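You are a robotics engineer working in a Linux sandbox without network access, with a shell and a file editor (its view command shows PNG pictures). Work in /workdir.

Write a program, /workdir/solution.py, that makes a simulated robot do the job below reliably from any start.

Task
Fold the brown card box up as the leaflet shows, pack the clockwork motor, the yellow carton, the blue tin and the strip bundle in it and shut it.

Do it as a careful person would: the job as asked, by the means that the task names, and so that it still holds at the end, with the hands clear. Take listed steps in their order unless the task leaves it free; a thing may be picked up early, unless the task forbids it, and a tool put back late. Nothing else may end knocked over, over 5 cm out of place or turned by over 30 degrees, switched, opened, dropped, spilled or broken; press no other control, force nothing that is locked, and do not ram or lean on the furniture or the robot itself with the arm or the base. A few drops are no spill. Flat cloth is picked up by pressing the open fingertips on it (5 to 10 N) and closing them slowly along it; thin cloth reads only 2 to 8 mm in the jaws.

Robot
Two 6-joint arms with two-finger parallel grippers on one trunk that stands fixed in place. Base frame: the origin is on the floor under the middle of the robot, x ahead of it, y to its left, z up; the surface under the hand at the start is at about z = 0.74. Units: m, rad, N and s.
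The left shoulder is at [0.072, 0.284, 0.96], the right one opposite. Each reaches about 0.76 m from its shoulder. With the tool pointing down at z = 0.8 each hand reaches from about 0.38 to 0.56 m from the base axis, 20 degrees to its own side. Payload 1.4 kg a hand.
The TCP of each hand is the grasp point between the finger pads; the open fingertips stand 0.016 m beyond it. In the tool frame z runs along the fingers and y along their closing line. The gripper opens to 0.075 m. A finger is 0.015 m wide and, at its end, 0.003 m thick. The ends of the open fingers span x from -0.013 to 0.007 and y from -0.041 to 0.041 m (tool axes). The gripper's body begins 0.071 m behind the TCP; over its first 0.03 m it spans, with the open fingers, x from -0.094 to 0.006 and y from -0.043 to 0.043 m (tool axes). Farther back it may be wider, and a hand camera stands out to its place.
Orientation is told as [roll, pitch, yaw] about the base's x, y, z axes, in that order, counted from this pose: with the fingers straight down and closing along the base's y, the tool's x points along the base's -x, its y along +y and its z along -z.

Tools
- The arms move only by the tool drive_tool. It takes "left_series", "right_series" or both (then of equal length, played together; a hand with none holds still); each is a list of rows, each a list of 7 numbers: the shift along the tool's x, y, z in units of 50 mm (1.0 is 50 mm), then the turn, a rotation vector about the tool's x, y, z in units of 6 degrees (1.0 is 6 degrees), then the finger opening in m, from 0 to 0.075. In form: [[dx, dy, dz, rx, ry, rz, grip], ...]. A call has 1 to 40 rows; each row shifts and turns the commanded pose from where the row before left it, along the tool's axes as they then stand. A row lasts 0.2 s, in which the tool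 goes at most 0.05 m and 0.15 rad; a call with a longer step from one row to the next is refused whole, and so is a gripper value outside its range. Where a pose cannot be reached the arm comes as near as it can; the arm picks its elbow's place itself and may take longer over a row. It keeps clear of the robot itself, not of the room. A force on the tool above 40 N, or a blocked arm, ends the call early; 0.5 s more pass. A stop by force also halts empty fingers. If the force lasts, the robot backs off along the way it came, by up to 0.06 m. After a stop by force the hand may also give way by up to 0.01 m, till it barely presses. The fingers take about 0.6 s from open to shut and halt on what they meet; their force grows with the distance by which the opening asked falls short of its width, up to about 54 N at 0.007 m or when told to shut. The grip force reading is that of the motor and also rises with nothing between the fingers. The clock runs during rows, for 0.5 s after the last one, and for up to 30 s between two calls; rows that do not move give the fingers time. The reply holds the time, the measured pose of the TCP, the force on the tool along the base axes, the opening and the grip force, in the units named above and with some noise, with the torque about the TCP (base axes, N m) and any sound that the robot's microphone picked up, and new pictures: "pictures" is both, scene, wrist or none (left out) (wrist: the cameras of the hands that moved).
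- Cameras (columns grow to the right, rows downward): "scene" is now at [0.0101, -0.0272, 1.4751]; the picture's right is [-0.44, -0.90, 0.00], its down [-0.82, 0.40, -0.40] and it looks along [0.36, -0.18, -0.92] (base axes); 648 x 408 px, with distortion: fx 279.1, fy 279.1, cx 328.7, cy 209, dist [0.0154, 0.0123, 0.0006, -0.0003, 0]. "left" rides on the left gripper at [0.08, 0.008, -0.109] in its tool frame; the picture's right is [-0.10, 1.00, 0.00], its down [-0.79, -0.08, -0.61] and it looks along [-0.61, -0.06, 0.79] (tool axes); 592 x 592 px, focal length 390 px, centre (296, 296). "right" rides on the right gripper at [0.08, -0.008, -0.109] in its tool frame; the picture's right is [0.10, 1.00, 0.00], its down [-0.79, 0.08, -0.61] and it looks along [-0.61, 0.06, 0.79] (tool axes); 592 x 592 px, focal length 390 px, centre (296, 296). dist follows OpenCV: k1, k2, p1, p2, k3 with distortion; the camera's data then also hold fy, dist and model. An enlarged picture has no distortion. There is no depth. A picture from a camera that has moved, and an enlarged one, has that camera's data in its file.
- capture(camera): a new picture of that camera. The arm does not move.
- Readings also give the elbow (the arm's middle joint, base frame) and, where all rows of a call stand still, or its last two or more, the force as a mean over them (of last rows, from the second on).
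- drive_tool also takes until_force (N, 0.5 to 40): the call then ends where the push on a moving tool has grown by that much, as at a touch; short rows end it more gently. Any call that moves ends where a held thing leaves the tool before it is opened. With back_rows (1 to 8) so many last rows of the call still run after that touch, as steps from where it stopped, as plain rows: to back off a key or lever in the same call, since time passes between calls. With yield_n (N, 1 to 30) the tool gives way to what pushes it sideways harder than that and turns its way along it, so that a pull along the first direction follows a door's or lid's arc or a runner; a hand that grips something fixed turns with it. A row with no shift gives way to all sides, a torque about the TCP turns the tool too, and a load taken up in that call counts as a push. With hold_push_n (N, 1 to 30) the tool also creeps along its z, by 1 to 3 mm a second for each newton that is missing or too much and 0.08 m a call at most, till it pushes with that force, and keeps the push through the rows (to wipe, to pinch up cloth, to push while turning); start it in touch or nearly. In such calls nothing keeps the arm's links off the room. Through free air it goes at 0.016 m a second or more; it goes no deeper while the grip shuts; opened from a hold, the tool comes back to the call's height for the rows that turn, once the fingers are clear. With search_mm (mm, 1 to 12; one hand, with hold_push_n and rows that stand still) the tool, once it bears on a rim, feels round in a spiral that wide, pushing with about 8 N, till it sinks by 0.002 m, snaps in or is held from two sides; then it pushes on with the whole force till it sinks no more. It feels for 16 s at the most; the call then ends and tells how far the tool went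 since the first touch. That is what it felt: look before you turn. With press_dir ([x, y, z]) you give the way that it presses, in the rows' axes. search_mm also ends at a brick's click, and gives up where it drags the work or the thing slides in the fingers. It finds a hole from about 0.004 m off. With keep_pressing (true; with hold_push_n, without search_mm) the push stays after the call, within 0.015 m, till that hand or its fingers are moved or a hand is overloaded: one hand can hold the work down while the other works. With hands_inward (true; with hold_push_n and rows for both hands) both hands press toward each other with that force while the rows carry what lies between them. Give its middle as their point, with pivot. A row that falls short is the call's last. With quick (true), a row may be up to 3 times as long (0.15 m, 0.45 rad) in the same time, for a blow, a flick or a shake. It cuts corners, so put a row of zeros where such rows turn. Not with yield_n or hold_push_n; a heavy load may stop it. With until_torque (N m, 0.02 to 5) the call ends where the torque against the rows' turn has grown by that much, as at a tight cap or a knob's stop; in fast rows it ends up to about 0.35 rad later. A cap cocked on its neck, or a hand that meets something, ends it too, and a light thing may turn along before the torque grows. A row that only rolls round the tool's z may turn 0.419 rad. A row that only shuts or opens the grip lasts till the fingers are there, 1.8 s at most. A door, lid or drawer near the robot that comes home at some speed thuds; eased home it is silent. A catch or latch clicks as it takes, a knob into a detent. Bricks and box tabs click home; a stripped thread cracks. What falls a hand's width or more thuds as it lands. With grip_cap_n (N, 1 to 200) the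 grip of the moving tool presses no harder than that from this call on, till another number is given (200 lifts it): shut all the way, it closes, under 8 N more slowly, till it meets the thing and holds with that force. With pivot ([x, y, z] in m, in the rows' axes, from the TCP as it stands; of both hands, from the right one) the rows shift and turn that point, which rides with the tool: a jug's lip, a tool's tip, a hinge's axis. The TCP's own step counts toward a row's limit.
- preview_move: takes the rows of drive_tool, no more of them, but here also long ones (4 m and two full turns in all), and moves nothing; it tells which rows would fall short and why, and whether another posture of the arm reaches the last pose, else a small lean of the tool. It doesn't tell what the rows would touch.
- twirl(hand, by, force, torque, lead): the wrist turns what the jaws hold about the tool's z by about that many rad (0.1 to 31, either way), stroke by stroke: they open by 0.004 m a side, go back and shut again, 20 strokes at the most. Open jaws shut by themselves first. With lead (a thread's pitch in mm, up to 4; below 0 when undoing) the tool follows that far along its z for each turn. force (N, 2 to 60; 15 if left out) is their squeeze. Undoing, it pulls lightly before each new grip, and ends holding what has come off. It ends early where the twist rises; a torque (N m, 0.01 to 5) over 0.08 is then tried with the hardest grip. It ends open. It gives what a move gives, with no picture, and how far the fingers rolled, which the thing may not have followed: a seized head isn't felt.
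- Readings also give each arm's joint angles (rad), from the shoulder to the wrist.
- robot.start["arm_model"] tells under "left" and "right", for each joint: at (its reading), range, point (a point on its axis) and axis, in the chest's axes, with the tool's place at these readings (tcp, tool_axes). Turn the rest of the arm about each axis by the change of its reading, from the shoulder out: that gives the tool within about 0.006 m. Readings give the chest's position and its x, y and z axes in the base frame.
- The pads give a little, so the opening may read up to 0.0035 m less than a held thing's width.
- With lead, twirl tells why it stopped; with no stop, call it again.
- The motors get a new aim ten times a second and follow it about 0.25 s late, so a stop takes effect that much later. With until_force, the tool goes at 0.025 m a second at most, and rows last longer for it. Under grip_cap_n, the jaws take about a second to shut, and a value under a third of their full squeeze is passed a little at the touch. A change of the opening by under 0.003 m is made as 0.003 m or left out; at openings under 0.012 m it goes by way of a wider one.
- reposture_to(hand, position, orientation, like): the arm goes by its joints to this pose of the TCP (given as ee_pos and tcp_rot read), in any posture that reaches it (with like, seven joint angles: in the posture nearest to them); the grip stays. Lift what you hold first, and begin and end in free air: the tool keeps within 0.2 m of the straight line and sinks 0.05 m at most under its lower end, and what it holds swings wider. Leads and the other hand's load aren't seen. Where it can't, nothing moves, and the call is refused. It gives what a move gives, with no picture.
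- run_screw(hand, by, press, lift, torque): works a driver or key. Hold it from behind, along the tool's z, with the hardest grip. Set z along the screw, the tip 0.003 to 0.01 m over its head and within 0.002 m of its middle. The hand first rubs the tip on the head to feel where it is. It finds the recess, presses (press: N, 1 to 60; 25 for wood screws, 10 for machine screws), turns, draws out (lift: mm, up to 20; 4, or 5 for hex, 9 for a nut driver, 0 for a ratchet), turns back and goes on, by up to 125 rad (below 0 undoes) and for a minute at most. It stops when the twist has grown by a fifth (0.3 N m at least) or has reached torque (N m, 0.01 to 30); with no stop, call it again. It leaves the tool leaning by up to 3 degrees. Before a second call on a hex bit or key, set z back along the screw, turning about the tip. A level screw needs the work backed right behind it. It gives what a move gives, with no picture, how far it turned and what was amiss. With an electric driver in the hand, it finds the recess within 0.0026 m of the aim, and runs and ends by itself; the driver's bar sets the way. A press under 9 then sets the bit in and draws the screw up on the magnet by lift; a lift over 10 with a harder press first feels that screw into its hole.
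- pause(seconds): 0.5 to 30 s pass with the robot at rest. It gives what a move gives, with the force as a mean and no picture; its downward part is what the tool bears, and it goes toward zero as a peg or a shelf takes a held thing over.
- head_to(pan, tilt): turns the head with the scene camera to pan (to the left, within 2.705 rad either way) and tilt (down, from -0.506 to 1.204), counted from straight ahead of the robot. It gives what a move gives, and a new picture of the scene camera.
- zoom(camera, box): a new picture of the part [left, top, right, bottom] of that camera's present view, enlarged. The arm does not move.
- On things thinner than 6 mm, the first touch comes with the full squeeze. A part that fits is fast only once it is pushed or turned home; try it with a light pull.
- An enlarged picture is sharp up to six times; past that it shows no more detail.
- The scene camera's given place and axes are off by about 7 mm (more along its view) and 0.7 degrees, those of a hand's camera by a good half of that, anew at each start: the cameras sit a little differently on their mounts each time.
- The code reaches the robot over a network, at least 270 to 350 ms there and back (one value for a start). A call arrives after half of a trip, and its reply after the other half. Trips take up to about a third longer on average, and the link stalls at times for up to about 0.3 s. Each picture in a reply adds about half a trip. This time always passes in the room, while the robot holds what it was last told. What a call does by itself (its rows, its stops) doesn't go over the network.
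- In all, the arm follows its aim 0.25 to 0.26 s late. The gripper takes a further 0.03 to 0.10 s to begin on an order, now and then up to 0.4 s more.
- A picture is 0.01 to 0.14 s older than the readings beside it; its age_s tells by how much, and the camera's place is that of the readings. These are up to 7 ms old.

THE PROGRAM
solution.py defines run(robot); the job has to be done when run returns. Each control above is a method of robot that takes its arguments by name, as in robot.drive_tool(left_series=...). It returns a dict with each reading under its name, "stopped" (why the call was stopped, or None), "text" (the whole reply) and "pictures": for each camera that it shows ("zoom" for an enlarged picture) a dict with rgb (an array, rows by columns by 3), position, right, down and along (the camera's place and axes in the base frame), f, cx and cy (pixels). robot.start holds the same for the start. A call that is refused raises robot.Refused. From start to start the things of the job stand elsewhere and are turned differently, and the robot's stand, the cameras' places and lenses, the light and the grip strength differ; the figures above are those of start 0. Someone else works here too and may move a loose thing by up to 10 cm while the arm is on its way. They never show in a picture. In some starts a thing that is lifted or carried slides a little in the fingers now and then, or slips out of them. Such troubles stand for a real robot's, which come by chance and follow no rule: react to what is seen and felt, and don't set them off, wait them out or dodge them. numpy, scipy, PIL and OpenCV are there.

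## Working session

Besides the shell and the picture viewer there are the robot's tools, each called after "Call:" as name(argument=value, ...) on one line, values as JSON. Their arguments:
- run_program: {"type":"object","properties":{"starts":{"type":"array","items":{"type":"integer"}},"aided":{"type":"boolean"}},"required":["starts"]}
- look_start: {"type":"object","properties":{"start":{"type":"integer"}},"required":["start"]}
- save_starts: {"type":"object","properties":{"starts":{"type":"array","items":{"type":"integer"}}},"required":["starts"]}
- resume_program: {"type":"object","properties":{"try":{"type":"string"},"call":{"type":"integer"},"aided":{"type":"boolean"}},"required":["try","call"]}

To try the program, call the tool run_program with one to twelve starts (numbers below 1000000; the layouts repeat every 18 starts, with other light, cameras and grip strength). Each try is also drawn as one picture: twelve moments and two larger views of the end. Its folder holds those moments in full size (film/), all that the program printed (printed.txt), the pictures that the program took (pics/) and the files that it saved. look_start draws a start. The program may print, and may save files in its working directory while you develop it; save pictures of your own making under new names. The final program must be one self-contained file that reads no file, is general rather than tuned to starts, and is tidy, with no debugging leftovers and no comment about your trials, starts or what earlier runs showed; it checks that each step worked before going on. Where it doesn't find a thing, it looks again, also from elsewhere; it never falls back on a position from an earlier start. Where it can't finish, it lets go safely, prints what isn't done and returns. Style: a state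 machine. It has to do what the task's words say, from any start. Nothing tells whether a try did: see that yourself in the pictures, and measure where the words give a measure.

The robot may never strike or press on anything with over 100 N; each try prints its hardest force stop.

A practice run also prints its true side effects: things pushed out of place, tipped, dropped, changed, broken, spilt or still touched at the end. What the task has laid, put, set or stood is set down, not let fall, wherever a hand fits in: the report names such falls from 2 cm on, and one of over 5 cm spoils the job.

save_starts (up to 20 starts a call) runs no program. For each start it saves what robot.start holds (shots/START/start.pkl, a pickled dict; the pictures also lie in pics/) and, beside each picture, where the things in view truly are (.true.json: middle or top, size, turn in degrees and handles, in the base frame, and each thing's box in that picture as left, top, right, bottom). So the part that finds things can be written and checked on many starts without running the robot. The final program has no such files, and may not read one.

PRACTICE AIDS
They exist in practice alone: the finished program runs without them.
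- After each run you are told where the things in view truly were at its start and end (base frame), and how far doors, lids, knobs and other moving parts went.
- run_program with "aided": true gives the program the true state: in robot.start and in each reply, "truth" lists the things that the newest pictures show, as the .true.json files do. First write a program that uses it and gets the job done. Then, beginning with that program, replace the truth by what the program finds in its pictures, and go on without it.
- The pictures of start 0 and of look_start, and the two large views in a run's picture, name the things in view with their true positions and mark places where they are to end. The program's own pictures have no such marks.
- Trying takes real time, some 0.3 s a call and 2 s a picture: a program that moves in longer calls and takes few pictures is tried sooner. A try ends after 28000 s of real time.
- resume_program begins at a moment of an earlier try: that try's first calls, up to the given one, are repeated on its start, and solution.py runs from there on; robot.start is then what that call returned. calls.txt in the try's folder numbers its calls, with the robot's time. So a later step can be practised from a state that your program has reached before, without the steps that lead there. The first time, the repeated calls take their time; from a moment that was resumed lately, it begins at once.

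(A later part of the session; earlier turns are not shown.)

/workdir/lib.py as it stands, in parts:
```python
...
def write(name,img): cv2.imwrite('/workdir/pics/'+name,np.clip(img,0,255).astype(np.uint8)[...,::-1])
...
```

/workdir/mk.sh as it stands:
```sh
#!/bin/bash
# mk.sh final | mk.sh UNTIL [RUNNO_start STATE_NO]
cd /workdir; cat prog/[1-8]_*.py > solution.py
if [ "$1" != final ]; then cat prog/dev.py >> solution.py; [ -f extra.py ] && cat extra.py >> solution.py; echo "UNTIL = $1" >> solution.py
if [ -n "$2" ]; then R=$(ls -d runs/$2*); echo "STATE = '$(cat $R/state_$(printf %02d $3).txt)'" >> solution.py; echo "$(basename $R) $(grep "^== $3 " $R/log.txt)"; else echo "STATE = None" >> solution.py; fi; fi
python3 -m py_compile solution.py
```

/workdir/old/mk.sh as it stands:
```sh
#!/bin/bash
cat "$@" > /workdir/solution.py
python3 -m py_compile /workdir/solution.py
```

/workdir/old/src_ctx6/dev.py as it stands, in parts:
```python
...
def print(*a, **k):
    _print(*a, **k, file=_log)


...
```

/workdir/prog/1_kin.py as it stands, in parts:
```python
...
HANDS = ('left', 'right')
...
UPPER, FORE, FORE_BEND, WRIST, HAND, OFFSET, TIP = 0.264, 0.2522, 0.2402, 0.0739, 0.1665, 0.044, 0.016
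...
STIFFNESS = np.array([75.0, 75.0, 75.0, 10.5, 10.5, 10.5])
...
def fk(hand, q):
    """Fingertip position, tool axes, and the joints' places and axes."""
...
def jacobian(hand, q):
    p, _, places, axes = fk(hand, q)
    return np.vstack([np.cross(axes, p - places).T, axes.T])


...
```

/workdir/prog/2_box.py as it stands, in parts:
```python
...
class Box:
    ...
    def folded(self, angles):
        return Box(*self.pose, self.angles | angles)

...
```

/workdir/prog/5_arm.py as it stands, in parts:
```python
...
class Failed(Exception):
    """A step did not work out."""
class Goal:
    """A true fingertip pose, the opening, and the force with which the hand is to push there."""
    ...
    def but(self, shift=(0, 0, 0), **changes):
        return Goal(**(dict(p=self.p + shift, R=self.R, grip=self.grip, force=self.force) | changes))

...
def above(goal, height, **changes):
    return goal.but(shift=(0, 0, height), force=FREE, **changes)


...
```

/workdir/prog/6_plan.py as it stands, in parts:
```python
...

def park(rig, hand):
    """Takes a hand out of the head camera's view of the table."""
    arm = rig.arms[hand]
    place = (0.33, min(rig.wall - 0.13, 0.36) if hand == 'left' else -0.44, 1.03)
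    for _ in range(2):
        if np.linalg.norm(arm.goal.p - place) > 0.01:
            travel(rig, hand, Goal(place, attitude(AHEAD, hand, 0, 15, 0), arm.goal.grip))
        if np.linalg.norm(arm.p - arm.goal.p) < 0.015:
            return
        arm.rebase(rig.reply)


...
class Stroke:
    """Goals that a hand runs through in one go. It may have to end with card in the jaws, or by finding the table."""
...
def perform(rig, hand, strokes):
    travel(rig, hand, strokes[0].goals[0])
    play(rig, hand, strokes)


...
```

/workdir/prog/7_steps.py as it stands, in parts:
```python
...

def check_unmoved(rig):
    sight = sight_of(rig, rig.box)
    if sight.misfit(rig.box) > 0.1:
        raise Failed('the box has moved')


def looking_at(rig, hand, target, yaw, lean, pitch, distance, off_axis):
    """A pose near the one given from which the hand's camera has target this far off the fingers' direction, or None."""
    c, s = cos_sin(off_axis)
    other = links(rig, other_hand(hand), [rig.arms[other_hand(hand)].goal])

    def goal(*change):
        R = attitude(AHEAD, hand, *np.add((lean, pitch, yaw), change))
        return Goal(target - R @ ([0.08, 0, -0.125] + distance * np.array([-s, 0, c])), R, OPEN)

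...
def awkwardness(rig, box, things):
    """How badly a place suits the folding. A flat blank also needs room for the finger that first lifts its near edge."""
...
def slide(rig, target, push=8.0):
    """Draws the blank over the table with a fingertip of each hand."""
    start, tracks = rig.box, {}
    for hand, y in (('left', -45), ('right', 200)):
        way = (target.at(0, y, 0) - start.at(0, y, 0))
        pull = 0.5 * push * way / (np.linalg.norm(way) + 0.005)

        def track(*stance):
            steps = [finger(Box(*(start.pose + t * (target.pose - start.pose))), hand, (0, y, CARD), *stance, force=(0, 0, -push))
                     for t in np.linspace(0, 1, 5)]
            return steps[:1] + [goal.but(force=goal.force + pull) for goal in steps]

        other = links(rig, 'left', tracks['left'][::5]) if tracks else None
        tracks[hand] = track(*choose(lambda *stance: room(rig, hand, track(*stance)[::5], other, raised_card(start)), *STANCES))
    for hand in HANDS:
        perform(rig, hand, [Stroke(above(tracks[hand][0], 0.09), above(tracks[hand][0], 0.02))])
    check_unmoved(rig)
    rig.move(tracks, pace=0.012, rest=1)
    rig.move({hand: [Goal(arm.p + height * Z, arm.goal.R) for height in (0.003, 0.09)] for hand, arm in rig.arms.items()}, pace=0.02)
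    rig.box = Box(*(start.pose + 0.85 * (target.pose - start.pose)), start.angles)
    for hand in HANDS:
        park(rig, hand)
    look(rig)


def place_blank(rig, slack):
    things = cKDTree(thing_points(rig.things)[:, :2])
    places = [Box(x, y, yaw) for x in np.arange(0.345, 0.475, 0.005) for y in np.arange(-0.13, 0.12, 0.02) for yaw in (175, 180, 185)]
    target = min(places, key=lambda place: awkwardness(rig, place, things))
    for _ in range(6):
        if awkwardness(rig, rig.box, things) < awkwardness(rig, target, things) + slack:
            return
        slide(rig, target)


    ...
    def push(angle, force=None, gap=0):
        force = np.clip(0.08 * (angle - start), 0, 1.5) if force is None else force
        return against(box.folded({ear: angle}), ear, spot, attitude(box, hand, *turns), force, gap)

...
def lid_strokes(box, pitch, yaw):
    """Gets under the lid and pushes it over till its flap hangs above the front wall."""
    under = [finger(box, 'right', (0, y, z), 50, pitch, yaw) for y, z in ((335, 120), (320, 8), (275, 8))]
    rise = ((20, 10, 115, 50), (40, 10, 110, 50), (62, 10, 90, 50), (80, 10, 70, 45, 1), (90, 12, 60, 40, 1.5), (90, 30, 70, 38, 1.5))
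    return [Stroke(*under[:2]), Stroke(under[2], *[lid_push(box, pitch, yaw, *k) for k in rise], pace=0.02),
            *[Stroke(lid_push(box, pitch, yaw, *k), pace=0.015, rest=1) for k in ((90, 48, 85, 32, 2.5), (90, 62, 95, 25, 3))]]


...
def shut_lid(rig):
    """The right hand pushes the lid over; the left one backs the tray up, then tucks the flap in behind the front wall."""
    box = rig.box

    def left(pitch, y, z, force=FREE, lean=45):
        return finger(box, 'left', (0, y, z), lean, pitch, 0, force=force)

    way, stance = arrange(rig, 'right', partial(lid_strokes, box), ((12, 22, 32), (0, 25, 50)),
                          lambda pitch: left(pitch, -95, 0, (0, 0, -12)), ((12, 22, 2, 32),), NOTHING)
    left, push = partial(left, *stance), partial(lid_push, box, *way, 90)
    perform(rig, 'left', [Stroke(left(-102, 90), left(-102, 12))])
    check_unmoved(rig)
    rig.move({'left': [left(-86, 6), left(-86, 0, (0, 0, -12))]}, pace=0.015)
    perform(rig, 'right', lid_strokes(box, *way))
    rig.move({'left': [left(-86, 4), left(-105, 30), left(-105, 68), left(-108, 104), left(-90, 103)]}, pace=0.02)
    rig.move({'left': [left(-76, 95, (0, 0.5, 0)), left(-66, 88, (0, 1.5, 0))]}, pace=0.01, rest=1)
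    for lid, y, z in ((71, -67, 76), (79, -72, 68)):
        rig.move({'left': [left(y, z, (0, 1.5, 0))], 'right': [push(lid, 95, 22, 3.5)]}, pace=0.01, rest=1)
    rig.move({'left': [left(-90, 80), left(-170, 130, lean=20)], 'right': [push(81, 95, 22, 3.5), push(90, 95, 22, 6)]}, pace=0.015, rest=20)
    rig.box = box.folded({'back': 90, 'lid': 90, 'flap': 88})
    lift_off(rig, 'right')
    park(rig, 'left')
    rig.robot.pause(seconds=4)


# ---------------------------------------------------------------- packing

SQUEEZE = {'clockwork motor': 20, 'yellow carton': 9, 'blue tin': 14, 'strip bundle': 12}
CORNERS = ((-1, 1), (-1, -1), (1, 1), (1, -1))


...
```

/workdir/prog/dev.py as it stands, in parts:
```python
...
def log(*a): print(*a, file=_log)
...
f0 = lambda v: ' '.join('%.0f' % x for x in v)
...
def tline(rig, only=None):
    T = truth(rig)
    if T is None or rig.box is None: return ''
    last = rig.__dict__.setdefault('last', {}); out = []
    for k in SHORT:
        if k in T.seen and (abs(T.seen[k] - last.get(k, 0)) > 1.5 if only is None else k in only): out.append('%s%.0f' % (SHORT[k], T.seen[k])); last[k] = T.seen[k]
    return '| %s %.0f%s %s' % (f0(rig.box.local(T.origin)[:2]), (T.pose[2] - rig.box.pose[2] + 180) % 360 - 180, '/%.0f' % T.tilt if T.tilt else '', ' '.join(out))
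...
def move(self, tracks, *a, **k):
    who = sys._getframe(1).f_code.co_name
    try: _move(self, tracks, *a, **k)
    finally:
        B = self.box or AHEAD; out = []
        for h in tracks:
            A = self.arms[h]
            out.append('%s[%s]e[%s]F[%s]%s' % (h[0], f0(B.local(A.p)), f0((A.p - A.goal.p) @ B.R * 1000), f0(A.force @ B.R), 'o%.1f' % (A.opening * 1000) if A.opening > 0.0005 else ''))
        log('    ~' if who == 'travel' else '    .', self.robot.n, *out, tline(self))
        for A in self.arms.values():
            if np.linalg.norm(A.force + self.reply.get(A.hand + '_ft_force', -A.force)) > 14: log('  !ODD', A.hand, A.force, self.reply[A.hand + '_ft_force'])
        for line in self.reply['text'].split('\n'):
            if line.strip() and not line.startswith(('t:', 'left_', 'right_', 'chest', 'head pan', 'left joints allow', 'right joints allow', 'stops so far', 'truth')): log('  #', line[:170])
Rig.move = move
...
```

```bash
cd /workdir && L=runs/065_start5/log.txt; grep -E '^==|~ [0-9]+ [lr]\[-?[0-9]+ -?[0-9]+ 2[89][0-9]\]' $L | sed -E 's/\|.*//; s/o[0-9.]+//; s/^ +~ //; s/ call.*//; s/([lr])\[[^]]*\]/\1/' | awk '/^==/{printf "\n%s %s: ",$1,$2; next}{printf "%s ",$0}'; echo; sed -n '/^== 9 /,/^== 11 /p' $L | cut -c1-150 | grep -v choose; sed -n 1,12p runs/065_start5/calls.txt | cut -c1-200
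```

```text
== 0: 1 le[0 1 0]F[-0 -0 -0]  2 re[-1 1 -0]F[-0 -0 0]  17 le[-2 0 1]F[0 0 -0]  30 re[0 -2 -3]F[0 -0 1]  
== 1: 41 le[-0 -0 -0]F[-0 -0 0]  42 re[0 -0 -0]F[0 0 -0]  51 le[-1 -1 -2]F[0 0 1]  52 re[1 -1 -2]F[0 -0 1]  61 le[1 1 -2]F[-0 -0 1]  62 re[0 -1 -4]F[0 -0 2]  71 le[-1 1 -3]F[0 -0 2]  72 re[2 -1 -1]F[-0 -0 0]  81 le[-2 0 -2]F[0 -0 1]  82 re[1 0 -1]F[-0 -0 0]  91 le[-0 -0 -3]F[0 0 2]  92 re[0 0 -2]F[-0 -0 1]  109 le[-1 -1 -1]F[0 0 1]  112 re[1 -1 -2]F[0 -0 1]  
== 2: 125 le[-1 -1 -2]F[0 0 1]  127 re[1 1 -1]F[-0 -0 0]  
== 3: 140 le[1 -1 -3]F[0 0 1]  142 re[2 3 1]F[-0 -0 -0]  
== 4: 154 le[-1 -2 -3]F[0 0 2]  156 re[1 0 -3]F[0 -0 2]  
== 5: 168 le[-2 -2 -4]F[1 0 2]  170 re[0 1 -1]F[0 -0 1]  
== 6: 182 le[-3 -3 -0]F[0 0 0]  184 re[2 -1 -1]F[-0 -0 0]  
== 7: 196 le[1 -2 -3]F[0 0 2]  198 re[1 0 -2]F[0 -0 1]  
== 8: 215 le[1 -1 -3]F[0 0 1]  217 re[-0 -1 -2]F[0 -0 1]  
== 9: 243 le[-2 -2 0]F[0 0 0]  245 re[1 -0 -2]F[0 -0 1]  
== 10: 263 re[1 -1 -1]F[0 -0 1]  265 le[-0 -3 -3]F[0 0 2]  
== 11: 283 re[-1 1 -2]F[0 -0 1]  285 le[-3 -3 -1]F[0 0 1]  
== 12: 305 re[-0 0 -1]F[0 -0 0]  307 le[0 -5 -2]F[0 1 1]  
== 13: 317 le[-2 -5 -3]F[0 1 2]  
== 14: 334 re[0 4 -0]F[0 -0 0]  336 le[0 -6 -4]F[0 1 2]  
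== 15: 352 re[-2 3 0]F[0 -0 0]  354 le[-1 -4 -2]F[0 1 1]  
== 16: 369 re[2 3 -2]F[-0 -1 1]  371 le[1 -4 -3]F[0 0 2]  
== 17: 386 re[-1 -1 -2]F[0 -0 1]  
== 18: 403 le[-0 -4 -1]F[0 1 1]  
== 19: 417 le[0 -2 -3]F[0 0 2]  431 le[-0 -4 -2]F[0 1 1]  
== 20: 448 re[-1 2 -1]F[0 -0 1]  
== 21: 468 re[-0 0 -2]F[0 -0 1]  469 le[-1 -2 -1]F[0 0 1]  487 re[-0 1 -2]F[0 -0 1]  488 le[-3 -5 -1]F[0 0 1]  506 re[2 3 -1]F[0 -0 0]  507 le[-2 -2 -3]F[1 0 2]  525 re[2 1 -2]F[0 -0 1]  526 le[-3 -2 -2]F[0 0 1]  544 re[2 2 -4]F[0 -1 2]  545 le[-1 -5 1]F[-0 0 -0]  
== end: 
== 9 lock the front wall call 218 t585
  look 219 [424.  -8. 184.] FW44 WT12 IW0 m1 | 1 1 -0 FW44 WT10 IW1
    ~ 220 r[-11 46 95]e[1 3 -1]F[0 -1 -0] | 1 1 -0 
    . 221 r[-11 46 19]e[1 4 -2]F[0 -0 0] | 1 1 -0 
    . 223 r[-10 44 7]e[1 2 2]F[-0 -1 -19] | 1 1 -0 
    . 224 r[-11 45 8]e[1 3 2]F[-0 -1 -19] | 1 1 -0 
    ~ 225 l[-8 -213 117]e[-3 -4 -0]F[0 1 -0]o60.3 | 1 1 -0 
    . 226 l[-7 -201 64]e[-2 -3 1]F[0 1 -1]o60.3 | 1 1 -0 
    . 227 l[-5 -148 80]e[0 1 -1]F[0 0 1]o60.3 | 1 1 -0 FS83 FW63
    . 228 l[-4 -110 90]e[0 4 1]F[0 1 0]o60.3 | 1 1 -0 FFE89 NFE89 FW85 WT12
    . 229 l[-4 -87 87]e[0 0 5]F[-0 2 -3]o60.3 | 1 1 -0 FFE92 FW90 WT26 IW12
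    . 230 l[-6 -74 73]e[-1 0 5]F[-0 0 -5]o60.6 | 1 1 -0 FFE96 WT55
    . 231 l[-7 -72 58]e[-2 -0 3]F[-0 -1 -5]o60.6 | 1 1 -0 FS87 FW89 WT79 IW13
    . 232 l[-8 -75 46]e[-3 -2 2]F[0 -2 -6]o60.6 | 1 1 -0 FS90 FFE90 WT97 IW20
    . 233 l[-7 -80 34]e[-3 -4 3]F[0 -3 -6]o54.6 | 1 1 -0 IW44
    . 234 l[-8 -67 21]e[-3 9 3]F[-0 -1 -3]o39.9 | 1 1 -0 IW49
    . 235 l[-8 -68 18]e[-3 8 7]F[-0 -1 -3]o28.2 | 1 1 -0 IW58
    . 236 l[-8 -71 18]e[-3 6 11]F[-1 -0 -4]o22.5 | 1 1 -0 WT94 IW68
    . 237 l[-7 -72 18]e[-2 6 13]F[-1 -0 -5]o16.8 | 1 1 -0 FS88 WT79 IW90
    . 238 l[-6 -76 18]e[-1 0 12]F[-1 1 -5]o8.7 | 0 1 -0 WT72 IW108
    . 239 l[-5 -80 97]e[-1 -2 -4]F[0 0 1]o30.0 | 0 1 -0 WT78 IW102
    . 240 l[-2 -79 71]e[-2 -2 1]F[0 0 -0] | 0 0 -0 
    . 241 l[2 -81 57]e[2 -5 -1]F[2 -0 -30] | 0 0 -0 WT89 IW90
  # heard: click, click
    . 242 l[-1 -81 97]e[-1 -5 -3]F[0 0 1] | 0 0 -0 
    ~ 243 l[67 -376 290]e[-2 -2 0]F[0 0 0] | 0 0 -0 
    . 244 r[-8 44 90]e[4 1 -6]F[0 1 2] | 0 0 -0 
    ~ 245 r[125 424 288]e[1 -0 -2]F[0 -0 1] | 0 0 -0 
  look 246 [424.  -8. 184.] FW92 WT92 IW97 m1 | 0 0 -0 FW90 WT89 IW90
== 10 fold the near back ear call 246 t647
  look 247 [424.  -8. 184.] NBE-27 m0 | -0 1 -0 NBE-28
    ~ 248 l[13 -79 109]e[-0 -1 0]F[-0 -0 -0]o50.1 | -0 1 -0 
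    . 249 l[11 -79 76]e[-2 -1 2]F[-0 0 -1]o50.1 | -0 1 -0 
    . 251 l[10 -78 24]e[-3 0 3]F[-0 0 -1]o50.1 | -0 1 -0 
    . 252 l[10 -78 24]e[-3 0 3]F[-0 0 -1]o8.7 | -0 -0 -0 
    . 253 l[8 -77 26]e[-5 1 5]F[0 0 -18]o8.7 | -0 -0 -0 
  look 254 [424.  -6. 184.]  m0 | -0 1 -0 
    ~ 255 r[105 122 96]e[1 4 -2]F[0 -0 0]o46.2 | -0 1 -0 
    . 256 r[104 121 17]e[0 3 -2]F[0 -0 1]o46.2 | -0 1 -0 
    . 257 r[72 124 10]e[11 6 -0]F[-4 -1 -5]o45.9 | -1 0 1 NBE5
    . 258 r[20 111 16]e[-10 4 1]F[-1 -1 -0]o46.2 | -2 0 1 NBE61
    . 259 r[70 122 86]e[4 2 -7]F[-0 1 3]o46.2 | -2 0 1 NBE29
    . 260 r[105 129 14]e[-1 2 -2]F[0 0 1] | -2 0 1 
    . 261 r[63 46 13]e[5 3 -3]F[1 -1 -1] | -2 0 1 NBE162
    . 262 r[51 105 91]e[3 5 -5]F[0 -0 1] | -2 0 1 NBE94
    ~ 263 r[126 425 289]e[1 -1 -1]F[0 -0 1] | -2 0 1 
    . 264 l[14 -80 98]e[1 -3 -4]F[0 0 1]o34.8 | -2 0 1 
    ~ 265 l[67 -375 287]e[-0 -3 -3]F[0 0 2]o34.8 | -2 0 1 
  look 266 [426.  -5. 185.] NBE92 m0 | -0 2 -0 NBE94
== 11 fold the far back ear call 266 t696
1 3.2 s drive_tool
2 6.1 s drive_tool
3 7.5 s head_to
4 8.2 s zoom
5 11.7 s drive_tool
6 12.1 s capture
7 15.3 s drive_tool
8 15.7 s capture
9 18.8 s drive_tool
10 19.2 s capture
11 22.3 s drive_tool
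12 22.7 s capture
```

```bash
cd /workdir && python3 - <<'E'
import re
p='prog/7_steps.py'; s=open(p).read()
old=s[s.index("    check_unmoved(rig)\n    rig.move(tracks, pace=0.012, rest=1)"):s.index("    rig.move({hand: [Goal(arm.p + height * Z")]
new='''    check_unmoved(rig)
    rig.move({hand: [above(track[0], 0.002), track[0]] for hand, track in tracks.items()}, pace=0.012)
    landed = {hand: lag(rig, hand) for hand in HANDS}
    rig.move(tracks, pace=0.012, rest=1)
    for _ in range(3):
        short = {hand: tracks[hand][-1].p - arm.goal.p + lag(rig, hand) - landed[hand] for hand, arm in rig.arms.items()}
        if max(map(np.linalg.norm, short.values())) < 0.004:
            break
        rig.move({hand: [arm.goal.but(shift=short[hand])] for hand, arm in rig.arms.items()}, pace=0.008, rest=1)
'''
s=s.replace(old,new)
s=s.replace('''    for _ in range(6):
        if awkwardness(rig, rig.box, things) < awkwardness(rig, target, things) + slack:
            return
        slide(rig, target)
''','''    for count in range(6):
        if awkwardness(rig, rig.box, things) < awkwardness(rig, target, things) + slack * (1 + count / 2):
            return
        slide(rig, target)
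''')
old=s[s.index("    perform(rig, 'left', [Stroke(left(-102, 90)"):s.index("    rig.box = box.folded({'back': 90, 'lid': 90, 'flap': 88})")]
new='''    perform(rig, 'left', [Stroke(left(-102, 90), left(-102, 12))])
    check_unmoved(rig)
    late = lag(rig, 'left')
    rig.move({'left': [left(-86, 6).but(shift=late), left(-86, 0, (0, 0, -12)).but(shift=late)]}, pace=0.015)
    perform(rig, 'right', lid_strokes(box, *way))
    rig.move({'left': [left(-88, 4), left(-105, 30), left(-105, 68), left(-108, 104), left(-90, 103)]}, pace=0.02)
    late = lag(rig, 'left')
    for deeper in (0, 5, 10):
        def tuck(y, z):
            return left(y + deeper, z, (0, 1.5, 0)).but(shift=late)

        rig.move({'left': [tuck(-76, 95), tuck(-63, 88)], 'right': [push(62, 95, 25, 3)]}, pace=0.01, rest=1)
        for lid, y, z in ((71, -64, 76), (79, -70, 68)):
            rig.move({'left': [tuck(y, z)], 'right': [push(lid, 95, 22, 3.5)]}, pace=0.01, rest=1)
        if rig.arms['right'].p[2] < rig.arms['right'].goal.p[2]:
            break
    else:
        raise Failed('the flap does not go in')
    rig.move({'left': [left(-90, 80), left(-170, 130, lean=20)], 'right': [push(81, 95, 22, 3.5), push(90, 95, 22, 6)]}, pace=0.015, rest=20)
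'''
s=s.replace(old,new)
open(p,'w').write(s)
p='prog/6_plan.py'; s=open(p).read()
s=s.replace('''def park(rig, hand):''','''def lag(rig, hand):
    """How far, on the level, a hand has come to rest short of its goal."""
    return (rig.arms[hand].goal.p - rig.arms[hand].p) * (X + Y)


def park(rig, hand):''')
open(p,'w').write(s)
p='prog/dev.py'; s=open(p).read()
s=s.replace('''        log('    ~' if who == 'travel' else '    .', self.robot.n, *out, tline(self))
''','''        for h in tracks:
            A = self.arms[h]
            if h + '_ft_force' in self.reply and A.p[2] > 1.0:
                J = jacobian(h, A.q); F = np.array(self.reply[h + '_ft_force']); M = np.array(self.reply[h + '_wrist_torque']) - np.cross(TIP * A.R[:, 2], F)
                qc = A.q - J.T @ np.r_[F, M] / STIFFNESS
                out.append('d[%s]' % f0((fk(h, qc)[0] - A.command[0]) @ B.R * 1000))
        log('    ~' if who == 'travel' else '    .', self.robot.n, *out, tline(self))
''')
open(p,'w').write(s)
E
cat > sumlog.py <<'E'
#!/usr/bin/env python3
# sumlog.py [run numbers...]: anomalies only
import sys,glob,re
runs=sorted(glob.glob('/workdir/runs/*'))
sel=[r for r in runs if any(r.split('/')[-1].startswith('%03d'%int(a)) for a in sys.argv[1:])] if len(sys.argv)>1 else runs[-1:]
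for r in sel:
    L=open(r+'/log.txt').read().split('\n'); print('#####',r.split('/')[-1])
    blocks=[];
    for l in L:
        if l.startswith('=='): blocks.append([l])
        elif blocks: blocks[-1].append(l)
    for b in blocks:
        h=b[0].split(); out=[]
        if h[1]=='end': print('END'); continue
        for l in b[1:]:
            if l.startswith('  cal'): out.append(re.sub(r'array|\s+',' ',l.strip())[:60])
            elif l.startswith('  room'): out.append(l.strip().split('{')[0])
            elif l.startswith('  look'):
                m=re.match(r'  look \d+ \[(.*?)\] (.*?) ?m(\d+) (.*)',l)
                est=dict(re.findall(r'([A-Z]+)(-?\d+)',m[2])); tr=dict(re.findall(r'([A-Z]+)(-?\d+)',m[4]))
                e=[int(float(v)) for v in re.findall(r'-?\d+',m[4].split('/')[0])[:3]] if m[4].strip() else [0]
                s=' '.join(k+v+('(%s)'%tr[k] if k in tr and abs(int(tr[k])-int(v))>8 else '') for k,v in est.items())
                if int(h[1])==1 and not est: s=re.sub(r'[. ]+',',',m[1].strip(' .'))
                if int(m[3])>3: s+=' m'+m[3]
                if max(map(abs,e))>3: s+=' off%s'%e
                if s and (not out or out[-1]!=s): out.append(s)
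            elif l.startswith('  !'): out.append(l.strip()[:230])
            elif l.startswith('  #') and 'click' not in l: out.append(l.strip()[:130])
            elif l.startswith('  #'): out.append('click%d'%l.count('click'))
        if int(h[1]) in (6,7,13) and not out: continue
        print(h[1]+':',' > '.join(out),end=' || ')
    print()
E
python3 sumlog.py 65; ./mk.sh 99
```

```text
##### 065_start5
0: cal hllllllrrrrrr [ 5. 1.7 -0.3] [( ([ 0.2, -0.8, -0.5, -1.2 || 1: room: edge 0.238 wall 0.53 leaflet [0.63, 0.005, -6.0]  > NS6 FS0 > 417,-2,186 > 418,-1,186 > 418,0,185 > 418,1,185 > NS68 FS18 || 2: NS68 FS18 > NS68 FS87 || 3: NS68 FS87 > NS88 FS86 || 4: NS88 NFE-28 > NS80 NFE88 || 5: FS86 FFE-12 > FS80 FFE85 || 8: FW0 WT0 > FW44 WT12 || 9: FW44 WT12 IW0 > click2 > FW92 WT92 IW97 || 10: NBE-27 > NBE92 || 11: FBE-8 > FBE92 || 12: BW0 LID-0 > BW23 LID26 || 14: BW22 LID26 NWG2 > BW22 LID26 NWG86 || 15: BW22 LID26 FWG-2 > BW28 LID18(30) FWG92 || 16: BW28 LID18(30) FL0 > BW14 LID2 FL76 || 17: BW14 LID2 || 18: BW14 LID2 || 19: BW14 LID2 > !FAIL pack the blue tin the jaws did not get the blue tin > BW13 LID2 > BW13 LID1(10) || 20: BW13 LID1(10) || 21: BW13 LID1(10) > BW49 LID41 > BW52 LID38 > BW48 LID43 > BW52 LID42 > BW90 LID88 || END
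```

Call:
run_program(starts=[0,1,2], aided=true)

```text
start 0: the program ran to its end; ended at 958 s after 396 calls; force stops 0; side effects: none; picture: runs/066_start0/film.png
truly, at the start (base frame, m): brown card box middle [0.297, -0.152, 0.741], turned -154.0 degrees; clockwork motor middle [0.271, -0.538, 0.751], turned 14.0 degrees; brown card box inside top [0.298, -0.154, 0.743], turned -154.0 degrees; yellow carton middle [0.513, 0.089, 0.751], turned 65.0 degrees; blue tin middle [0.27, 0.194, 0.751], turned 128.0 degrees; strip bundle middle [0.391, -0.526, 0.748], turned 58.0 degrees; brown card box wall top middle [0.237, -0.026, 0.741], turned to -0.0 degrees (shut 90.0, open 0.0); brown card box front wall middle [0.25, -0.054, 0.741], turned to -0.0 degrees (shut 90.0, open 0.0); brown card box inner wall middle [0.223, 0.002, 0.741], turned to -0.0 degrees (shut 90.0, open 0.0); brown card box right lid wing middle [0.293, -0.395, 0.741], turned to 0.0 degrees (shut 90.0, open 0.0); brown card box lid middle [0.389, -0.345, 0.741], turned to 0.0 degrees (shut 90.0, open 0.0); brown card box left front ear middle [0.358, -0.004, 0.741], turned to -0.0 degrees (shut 90.0, open 0.0); brown card box right back ear middle [0.236, -0.301, 0.741], turned to 0.0 degrees (shut 90.0, open 0.0); brown card box back wall middle [0.344, -0.251, 0.741], turned to -0.0 degrees (shut 90.0, open 0.0); brown card box lid flap middle [0.432, -0.434, 0.741], turned to 0.0 degrees (shut 90.0, open 0.0); brown card box left side middle [0.405, -0.101, 0.741], turned to 0.0 degrees (shut 90.0, open 0.0)
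truly, at the end (base frame, m): brown card box middle [0.396, 0.106, 0.741], turned 174.0 degrees; clockwork motor middle [0.271, -0.538, 0.751], turned 14.0 degrees; brown card box inside top [0.396, 0.104, 0.743], turned 174.0 degrees; yellow carton middle [0.549, 0.109, 0.751], turned 90.0 degrees; blue tin middle [0.27, 0.197, 0.751], turned 130.0 degrees; strip bundle middle [0.391, -0.526, 0.748], turned 58.0 degrees; brown card box wall top middle [0.405, 0.184, 0.797], turned to 80.4 degrees (shut 90.0, open 0.0); brown card box front wall middle [0.405, 0.187, 0.769], turned to 89.6 degrees (shut 90.0, open 0.0); brown card box inner wall middle [0.404, 0.18, 0.771], turned to 98.7 degrees (shut 90.0, open 0.0); brown card box right side middle [0.305, 0.115, 0.769], turned to 88.9 degrees (shut 90.0, open 0.0); brown card box lid flap middle [0.366, -0.176, 0.808], turned to 77.6 degrees (shut 90.0, open 0.0); brown card box left side middle [0.488, 0.096, 0.769], turned to 88.9 degrees (shut 90.0, open 0.0); brown card box right back ear middle [0.326, 0.034, 0.77], turned to 89.3 degrees (shut 90.0, open 0.0); brown card box left back ear middle [0.45, 0.019, 0.77], turned to 86.1 degrees (shut 90.0, open 0.0); leaflet middle [0.659, -0.301, 0.873], turned -96.0 degrees; brown card box back wall middle [0.385, -0.003, 0.744], turned to 4.2 degrees (shut 90.0, open 0.0)
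truly, parts that move: brown card box wall top turns from 90 (shut) to 0 (open) degrees: -0 at the start, -0 to 97 on the way, 80.4 at the end; brown card box front wall turns from 90 (shut) to 0 (open) degrees: -0 at the start, -0 to 90.5 on the way, 89.6 at the end; brown card box inner wall turns from 90 (shut) to 0 (open) degrees: -0 at the start, -1.4 to 109.5 on the way, 98.7 at the end; brown card box right lid wing turns from 90 (shut) to 0 (open) degrees: 0 at the start, 0 to 149.5 on the way, 87 at the end; brown card box lid turns from 90 (shut) to 0 (open) degrees: 0 at the start, -1.1 to 72.5 on the way, 10.8 at the end; brown card box left front ear turns from 90 (shut) to 0 (open) degrees: -0 at the start, -45.7 to 153.8 on the way, 89.6 at the end; brown card box right back ear turns from 90 (shut) to 0 (open) degrees: 0 at the start, -47.5 to 155.9 on the way, 89.3 at the end; brown card box back wall turns from 90 (shut) to 0 (open) degrees: -0 at the start, -0.7 to 19.2 on the way, 4.2 at the end
pack the clockwork motor: a finger has landed on the clockwork motor
pack the clockwork motor: a finger has landed on the clockwork motor
pack the clockwork motor: a finger has landed on the clockwork motor
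pack the clockwork motor: a finger has landed on the clockwork motor
pack the clockwork motor: a finger has landed on the clockwork motor
Not done: pack the clockwork motor, pack the yellow carton, pack the blue tin, pack the strip bundle, shut the lid.

start 1: the program ran to its end; ended at 751 s after 306 calls; force stops 0; side effects: none; picture: runs/066_start1/film.png
truly, at the start (base frame, m): brown card box middle [0.48, 0.067, 0.741], turned -151.0 degrees; clockwork motor middle [0.62, -0.383, 0.751], turned -99.0 degrees; brown card box inside top [0.481, 0.065, 0.743], turned -151.0 degrees; yellow carton middle [0.379, 0.463, 0.751], turned 79.0 degrees; blue tin middle [0.398, 0.375, 0.751], turned 35.0 degrees; strip bundle middle [0.5, -0.328, 0.748], turned -72.0 degrees; brown card box inner wall middle [0.396, 0.215, 0.741], turned to -0.0 degrees (shut 90.0, open 0.0); brown card box wall top middle [0.411, 0.189, 0.741], turned to -0.0 degrees (shut 90.0, open 0.0); brown card box front wall middle [0.426, 0.162, 0.741], turned to -0.0 degrees (shut 90.0, open 0.0); brown card box right front ear middle [0.323, 0.102, 0.741], turned to -0.0 degrees (shut 90.0, open 0.0); brown card box right back ear middle [0.429, -0.086, 0.741], turned to 0.0 degrees (shut 90.0, open 0.0); brown card box right side middle [0.376, 0.008, 0.741], turned to 0.0 degrees (shut 90.0, open 0.0); brown card box left front ear middle [0.531, 0.219, 0.741], turned to -0.0 degrees (shut 90.0, open 0.0); brown card box right lid wing middle [0.492, -0.175, 0.741], turned to 0.0 degrees (shut 90.0, open 0.0); brown card box back wall middle [0.534, -0.029, 0.741], turned to -0.0 degrees (shut 90.0, open 0.0); brown card box left side middle [0.584, 0.125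, 0.741], turned to 0.0 degrees (shut 90.0, open 0.0)
truly, at the end (base frame, m): brown card box middle [0.396, 0.012, 0.741], turned -175.0 degrees; clockwork motor middle [0.62, -0.383, 0.751], turned -99.0 degrees; brown card box inside top [0.396, 0.011, 0.743], turned -175.0 degrees; yellow carton middle [0.379, 0.463, 0.751], turned 79.0 degrees; blue tin middle [0.398, 0.375, 0.751], turned 35.0 degrees; strip bundle middle [0.47, -0.362, 0.748], turned -13.0 degrees; brown card box inner wall middle [0.383, 0.148, 0.786], turned to 39.3 degrees (shut 90.0, open 0.0); brown card box lid flap middle [0.426, -0.299, 0.746], turned to 0.3 degrees (shut 90.0, open 0.0); brown card box wall top middle [0.383, 0.149, 0.756], turned to 43.9 degrees (shut 90.0, open 0.0); brown card box right lid wing middle [0.309, -0.213, 0.745], turned to 0.0 degrees (shut 90.0, open 0.0); brown card box front wall middle [0.386, 0.121, 0.748], turned to 12.6 degrees (shut 90.0, open 0.0); brown card box right front ear middle [0.325, 0.085, 0.771], turned to 88.3 degrees (shut 90.0, open 0.0); brown card box left front ear middle [0.453, 0.099, 0.772], turned to 84.7 degrees (shut 90.0, open 0.0); brown card box lid middle [0.416, -0.2, 0.745], turned to -1.7 degrees (shut 90.0, open 0.0); brown card box right back ear middle [0.305, -0.103, 0.768], turned to -17.8 degrees (shut 90.0, open 0.0); brown card box left lid wing middle [0.524, -0.193, 0.745], turned to 1.2 degrees (shut 90.0, open 0.0)
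truly, parts that move: brown card box inner wall turns from 90 (shut) to 0 (open) degrees: -0 at the start, -0 to 95.7 on the way, 39.3 at the end; brown card box wall top turns from 90 (shut) to 0 (open) degrees: -0 at the start, -0 to 97.2 on the way, 43.9 at the end; brown card box front wall turns from 90 (shut) to 0 (open) degrees: -0 at the start, -0 to 90.5 on the way, 12.6 at the end; brown card box right front ear turns from 90 (shut) to 0 (open) degrees: -0 at the start, -39.1 to 153 on the way, 88.3 at the end; brown card box right back ear turns from 90 (shut) to 0 (open) degrees: 0 at the start, -39.1 to 1.3 on the way, -17.8 at the end; brown card box right side turns from 90 (shut) to 0 (open) degrees: 0 at the start, -3.5 to 149.8 on the way, 86.6 at the end; brown card box left front ear turns from 90 (shut) to 0 (open) degrees: -0 at the start, -27.4 to 147.2 on the way, 84.7 at the end; brown card box right lid wing turns from 90 (shut) to 0 (open) degrees: 0 at the start, 0 to 0.1 on the way, 0 at the end
lock the front wall: the jaws did not get the card
lock the front wall: the jaws did not get the card
lock the front wall: the jaws did not get the card
lock the front wall: the jaws did not get the card
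Not done: lock the front wall, fold the near back ear, fold the far back ear, raise the back wall, turn the tray, fold the near wing, fold the far wing, fold the flap, pack the clockwork motor, pack the yellow carton, pack the blue tin, pack the strip bundle, shut the lid.

start 2: the program ran to its end; ended at 647 s after 255 calls; force stops 3, the hardest at 42 N; side effects: none; picture: runs/066_start2/film.png
truly, at the start (base frame, m): brown card box middle [0.449, -0.075, 0.741], turned -172.0 degrees; clockwork motor middle [0.658, -0.474, 0.751], turned 61.0 degrees; brown card box inside top [0.449, -0.077, 0.743], turned -172.0 degrees; yellow carton middle [0.69, 0.099, 0.751], turned -100.0 degrees; blue tin middle [0.521, 0.272, 0.751], turned 71.0 degrees; strip bundle middle [0.493, -0.555, 0.748], turned -41.0 degrees; brown card box right front ear middle [0.316, 0.015, 0.741], turned to -0.0 degrees (shut 90.0, open 0.0); brown card box right side middle [0.331, -0.092, 0.741], turned to 0.0 degrees (shut 90.0, open 0.0); brown card box right back ear middle [0.346, -0.198, 0.741], turned to 0.0 degrees (shut 90.0, open 0.0); brown card box wall top middle [0.43, 0.064, 0.741], turned to -0.0 degrees (shut 90.0, open 0.0); brown card box front wall middle [0.434, 0.033, 0.741], turned to -0.0 degrees (shut 90.0, open 0.0); brown card box inner wall middle [0.425, 0.094, 0.741], turned to -0.0 degrees (shut 90.0, open 0.0); brown card box right lid wing middle [0.372, -0.305, 0.741], turned to 0.0 degrees (shut 90.0, open 0.0); brown card box back wall middle [0.465, -0.183, 0.741], turned to -0.0 degrees (shut 90.0, open 0.0); brown card box lid middle [0.479, -0.286, 0.741], turned to 0.0 degrees (shut 90.0, open 0.0); brown card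 box lid flap middle [0.493, -0.385, 0.741], turned to 0.0 degrees (shut 90.0, open 0.0)
truly, at the end (base frame, m): brown card box middle [0.455, -0.054, 0.741], turned -169.0 degrees; clockwork motor middle [0.658, -0.474, 0.751], turned 61.0 degrees; brown card box inside top [0.455, -0.056, 0.743], turned -169.0 degrees; yellow carton middle [0.69, 0.099, 0.751], turned -100.0 degrees; blue tin middle [0.521, 0.272, 0.751], turned 71.0 degrees; strip bundle middle [0.493, -0.555, 0.748], turned -41.0 degrees; brown card box right lid wing middle [0.391, -0.288, 0.748], turned to 1.4 degrees (shut 90.0, open 0.0); brown card box inner wall middle [0.425, 0.09, 0.794], turned to 25.0 degrees (shut 90.0, open 0.0); brown card box lid flap middle [0.516, -0.361, 0.752], turned to 0.7 degrees (shut 90.0, open 0.0); brown card box wall top middle [0.428, 0.077, 0.767], turned to 15.8 degrees (shut 90.0, open 0.0); brown card box right back ear middle [0.369, -0.178, 0.767], turned to -26.6 degrees (shut 90.0, open 0.0); brown card box lid middle [0.497, -0.263, 0.748], turned to -1.0 degrees (shut 90.0, open 0.0); brown card box right front ear middle [0.332, 0.029, 0.767], turned to -16.1 degrees (shut 90.0, open 0.0); brown card box front wall middle [0.434, 0.05, 0.753], turned to 25.0 degrees (shut 90.0, open 0.0); brown card box left front ear middle [0.501, 0.036, 0.77], turned to 88.4 degrees (shut 90.0, open 0.0); brown card box back wall middle [0.476, -0.161, 0.743], turned to 3.2 degrees (shut 90.0, open 0.0)
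truly, parts that move: brown card box right front ear turns from 90 (shut) to 0 (open) degrees: -0 at the start, -53.4 to 3.7 on the way, -16.1 at the end; brown card box right side turns from 90 (shut) to 0 (open) degrees: 0 at the start, 0 to 153.7 on the way, 80.9 at the end; brown card box right back ear turns from 90 (shut) to 0 (open) degrees: 0 at the start, -54.4 to 0 on the way, -26.6 at the end; brown card box wall top turns from 90 (shut) to 0 (open) degrees: -0 at the start, -0.1 to 50 on the way, 15.8 at the end; brown card box front wall turns from 90 (shut) to 0 (open) degrees: -0 at the start, -0 to 54.3 on the way, 25 at the end; brown card box inner wall turns from 90 (shut) to 0 (open) degrees: -0 at the start, -0 to 60.6 on the way, 25 at the end; brown card box right lid wing turns from 90 (shut) to 0 (open) degrees: 0 at the start, 0 to 1.4 on the way, 1.4 at the end; brown card box back wall turns from 90 (shut) to 0 (open) degrees: -0 at the start, -0 to 18.1 on the way, 3.2 at the end
raise the front wall: a move was cut short: stopped in row 5 (right hand): the force on the tool passed its limit at 42 N (the readings are from after the stop); the commanded pose is now the measured one
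raise the front wall: a move was cut short: stopped in row 5 (right hand): the force on the tool passed its limit at 40 N (the readings are from after the stop); the commanded pose is now the measured one
raise the front wall: a move was cut short: stopped in row 4 (left hand): the force on the tool passed its limit at 40 N (the readings are from after the stop); the commanded pose is now the measured one
Not done: raise the front wall, lock the front wall, fold the near back ear, fold the far back ear, raise the back wall, turn the tray, fold the near wing, fold the far wing, fold the flap, pack the clockwork motor, pack the yellow carton, pack the blue tin, pack the strip bundle, shut the lid.
```

```bash
cd /workdir; python3 sumlog.py 66 67 68
```

```text
##### 066_start0
0: cal hllllllrrrrrr [-1.1 -2.1 -1.2] [( ([-0.2, -0.4, -0.1, -0 || 1: room: edge 0.150 wall 0.43 leaflet [0.55, -0.285, -7.5]  > NS0 FS0 > 364,-33,188 > 379,-16,184 > !choose arrange [22] -4 0.1s > NS68 FS19 || 2: NS68 FS19 > NS66 FS90 || 3: NS66 FS90 > NS84 FS90 || 4: NS85 NFE-21 > NS76 NFE86 || 5: FS90 FFE-26 > !choose arrange [45, 20, 30] 1 0.3s > FS82 FFE90 || 8: FW0 WT1 > FW45 WT17 || 9: FW45 WT18 IW0 > FW92 WT94(70) IW93(108) || 10: NBE-21 > NBE89 || 11: FBE-24 > FBE86 || 12: BW0 LID0 > BW24 LID27 || 13:  off[-4, -1, 0] || 14: BW24 LID27 NWG-2 off[-4, -1, 0] > BW20 LID30 NWG85 || 15: BW20 LID30 FWG-2 > click2 > BW19 LID30 FWG89 || 16: BW19 LID30 FL0 > BW7 LID8 FL78 || 17: BW7 LID8 > !FAIL pack the clockwork motor a finger has landed on the clockwork motor > BW7 LID8 > !FAIL pack the clockwork motor a finger has landed on the clockwork motor > BW7 LID8 > !FAIL pack the clockwork motor a finger has landed on the clockwork motor > BW7 LID8 > !FAIL pack the clockwork motor a finger has landed on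 the clockwork motor > BW7 LID8 > !FAIL pack the clockwork motor a finger has landed on the clockwork motor > BW7 LID8 || END

##### 066_start1
0: cal hllllllrrrrrr [3.7 1.3 0.6] [( ([-0.3, -0.6, -0.8, 0. ,  || 1: room: edge 0.288 wall 0.63 leaflet [0.735, 0.07, 13.5]  > NS4 FS0 > 405,3,188 > 391,-8,182 > !choose arrange [35] 1 0.1s > NS66 FS16 || 2: NS66 FS16 > NS66 FS87 || 3: NS66 FS87 > NS85 FS88 || 4: NS85 NFE-17 > NS78 NFE86 || 5: FS88 FFE-12 > FS78 FFE83 || 8: FW0 WT4 > FW46 WT19 || 9: FW40 WT28 IW0 > !FAIL lock the front wall the jaws did not get the card > FW50 WT93(56) IW14(50) > !FAIL lock the front wall the jaws did not get the card > FW40 WT63(45) IW21(38) > FW6 WT74(55) IW26(41) > !FAIL lock the front wall the jaws did not get the card > FW8 WT64(44) IW21(39) > !FAIL lock the front wall the jaws did not get the card > FW8 WT64(44) IW21(39) || END

##### 066_start2
0: cal hllllllrrrrrr [-2.6 1.6 -0.7] [( ([-0.4, -0.4, -0.1, 0.6 || 1: room: edge 0.278 wall 0.43 leaflet [0.725, -0.21, -6.0]  > NS4 FS0 > 412,-26,184 > 402,-13,182 > !choose arrange [35] 1 0.1s > NS67 FS17 || 2: NS67 FS16 > NS66 FS90 || 3: NS66 FS90 > NS86 FS89 || 4: NS86 NFE-25 > NS86 NFE104(4) || 5: FS90 FFE-19 > FS80 FFE88 || 8: FW0 WT4 > # stopped in row 5 (right hand): the force on the tool passed its limit at 42 N (the readings are from after the stop); the comman > !FAIL raise the front wall a move was cut short: stopped in row 5 (right hand): the force on the tool passed its limit at 42 N (the readings are from after the stop); the commanded pose is now the measured one > FW0 WT46(22) > FW0 WT38(16) > # stopped in row 5 (right hand): the force on the tool passed its limit at 40 N (the readings are from after the stop); the comman > !FAIL raise the front wall a move was cut short: stopped in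 row 5 (right hand): the force on the tool passed its limit at 40 N (the readings are from after the stop); the commanded pose is now the measured one > FW0 WT40(16) > # stopped in row 4 (left hand): the force on the tool passed its limit at 40 N (the readings are from after the stop); the command > !FAIL raise the front wall a move was cut short: stopped in row 4 (left hand): the force on the tool passed its limit at 40 N (the readings are from after the stop); the commanded pose is now the measured one > FW4 WT20 > FW22 WT41(16) m4 || END
```

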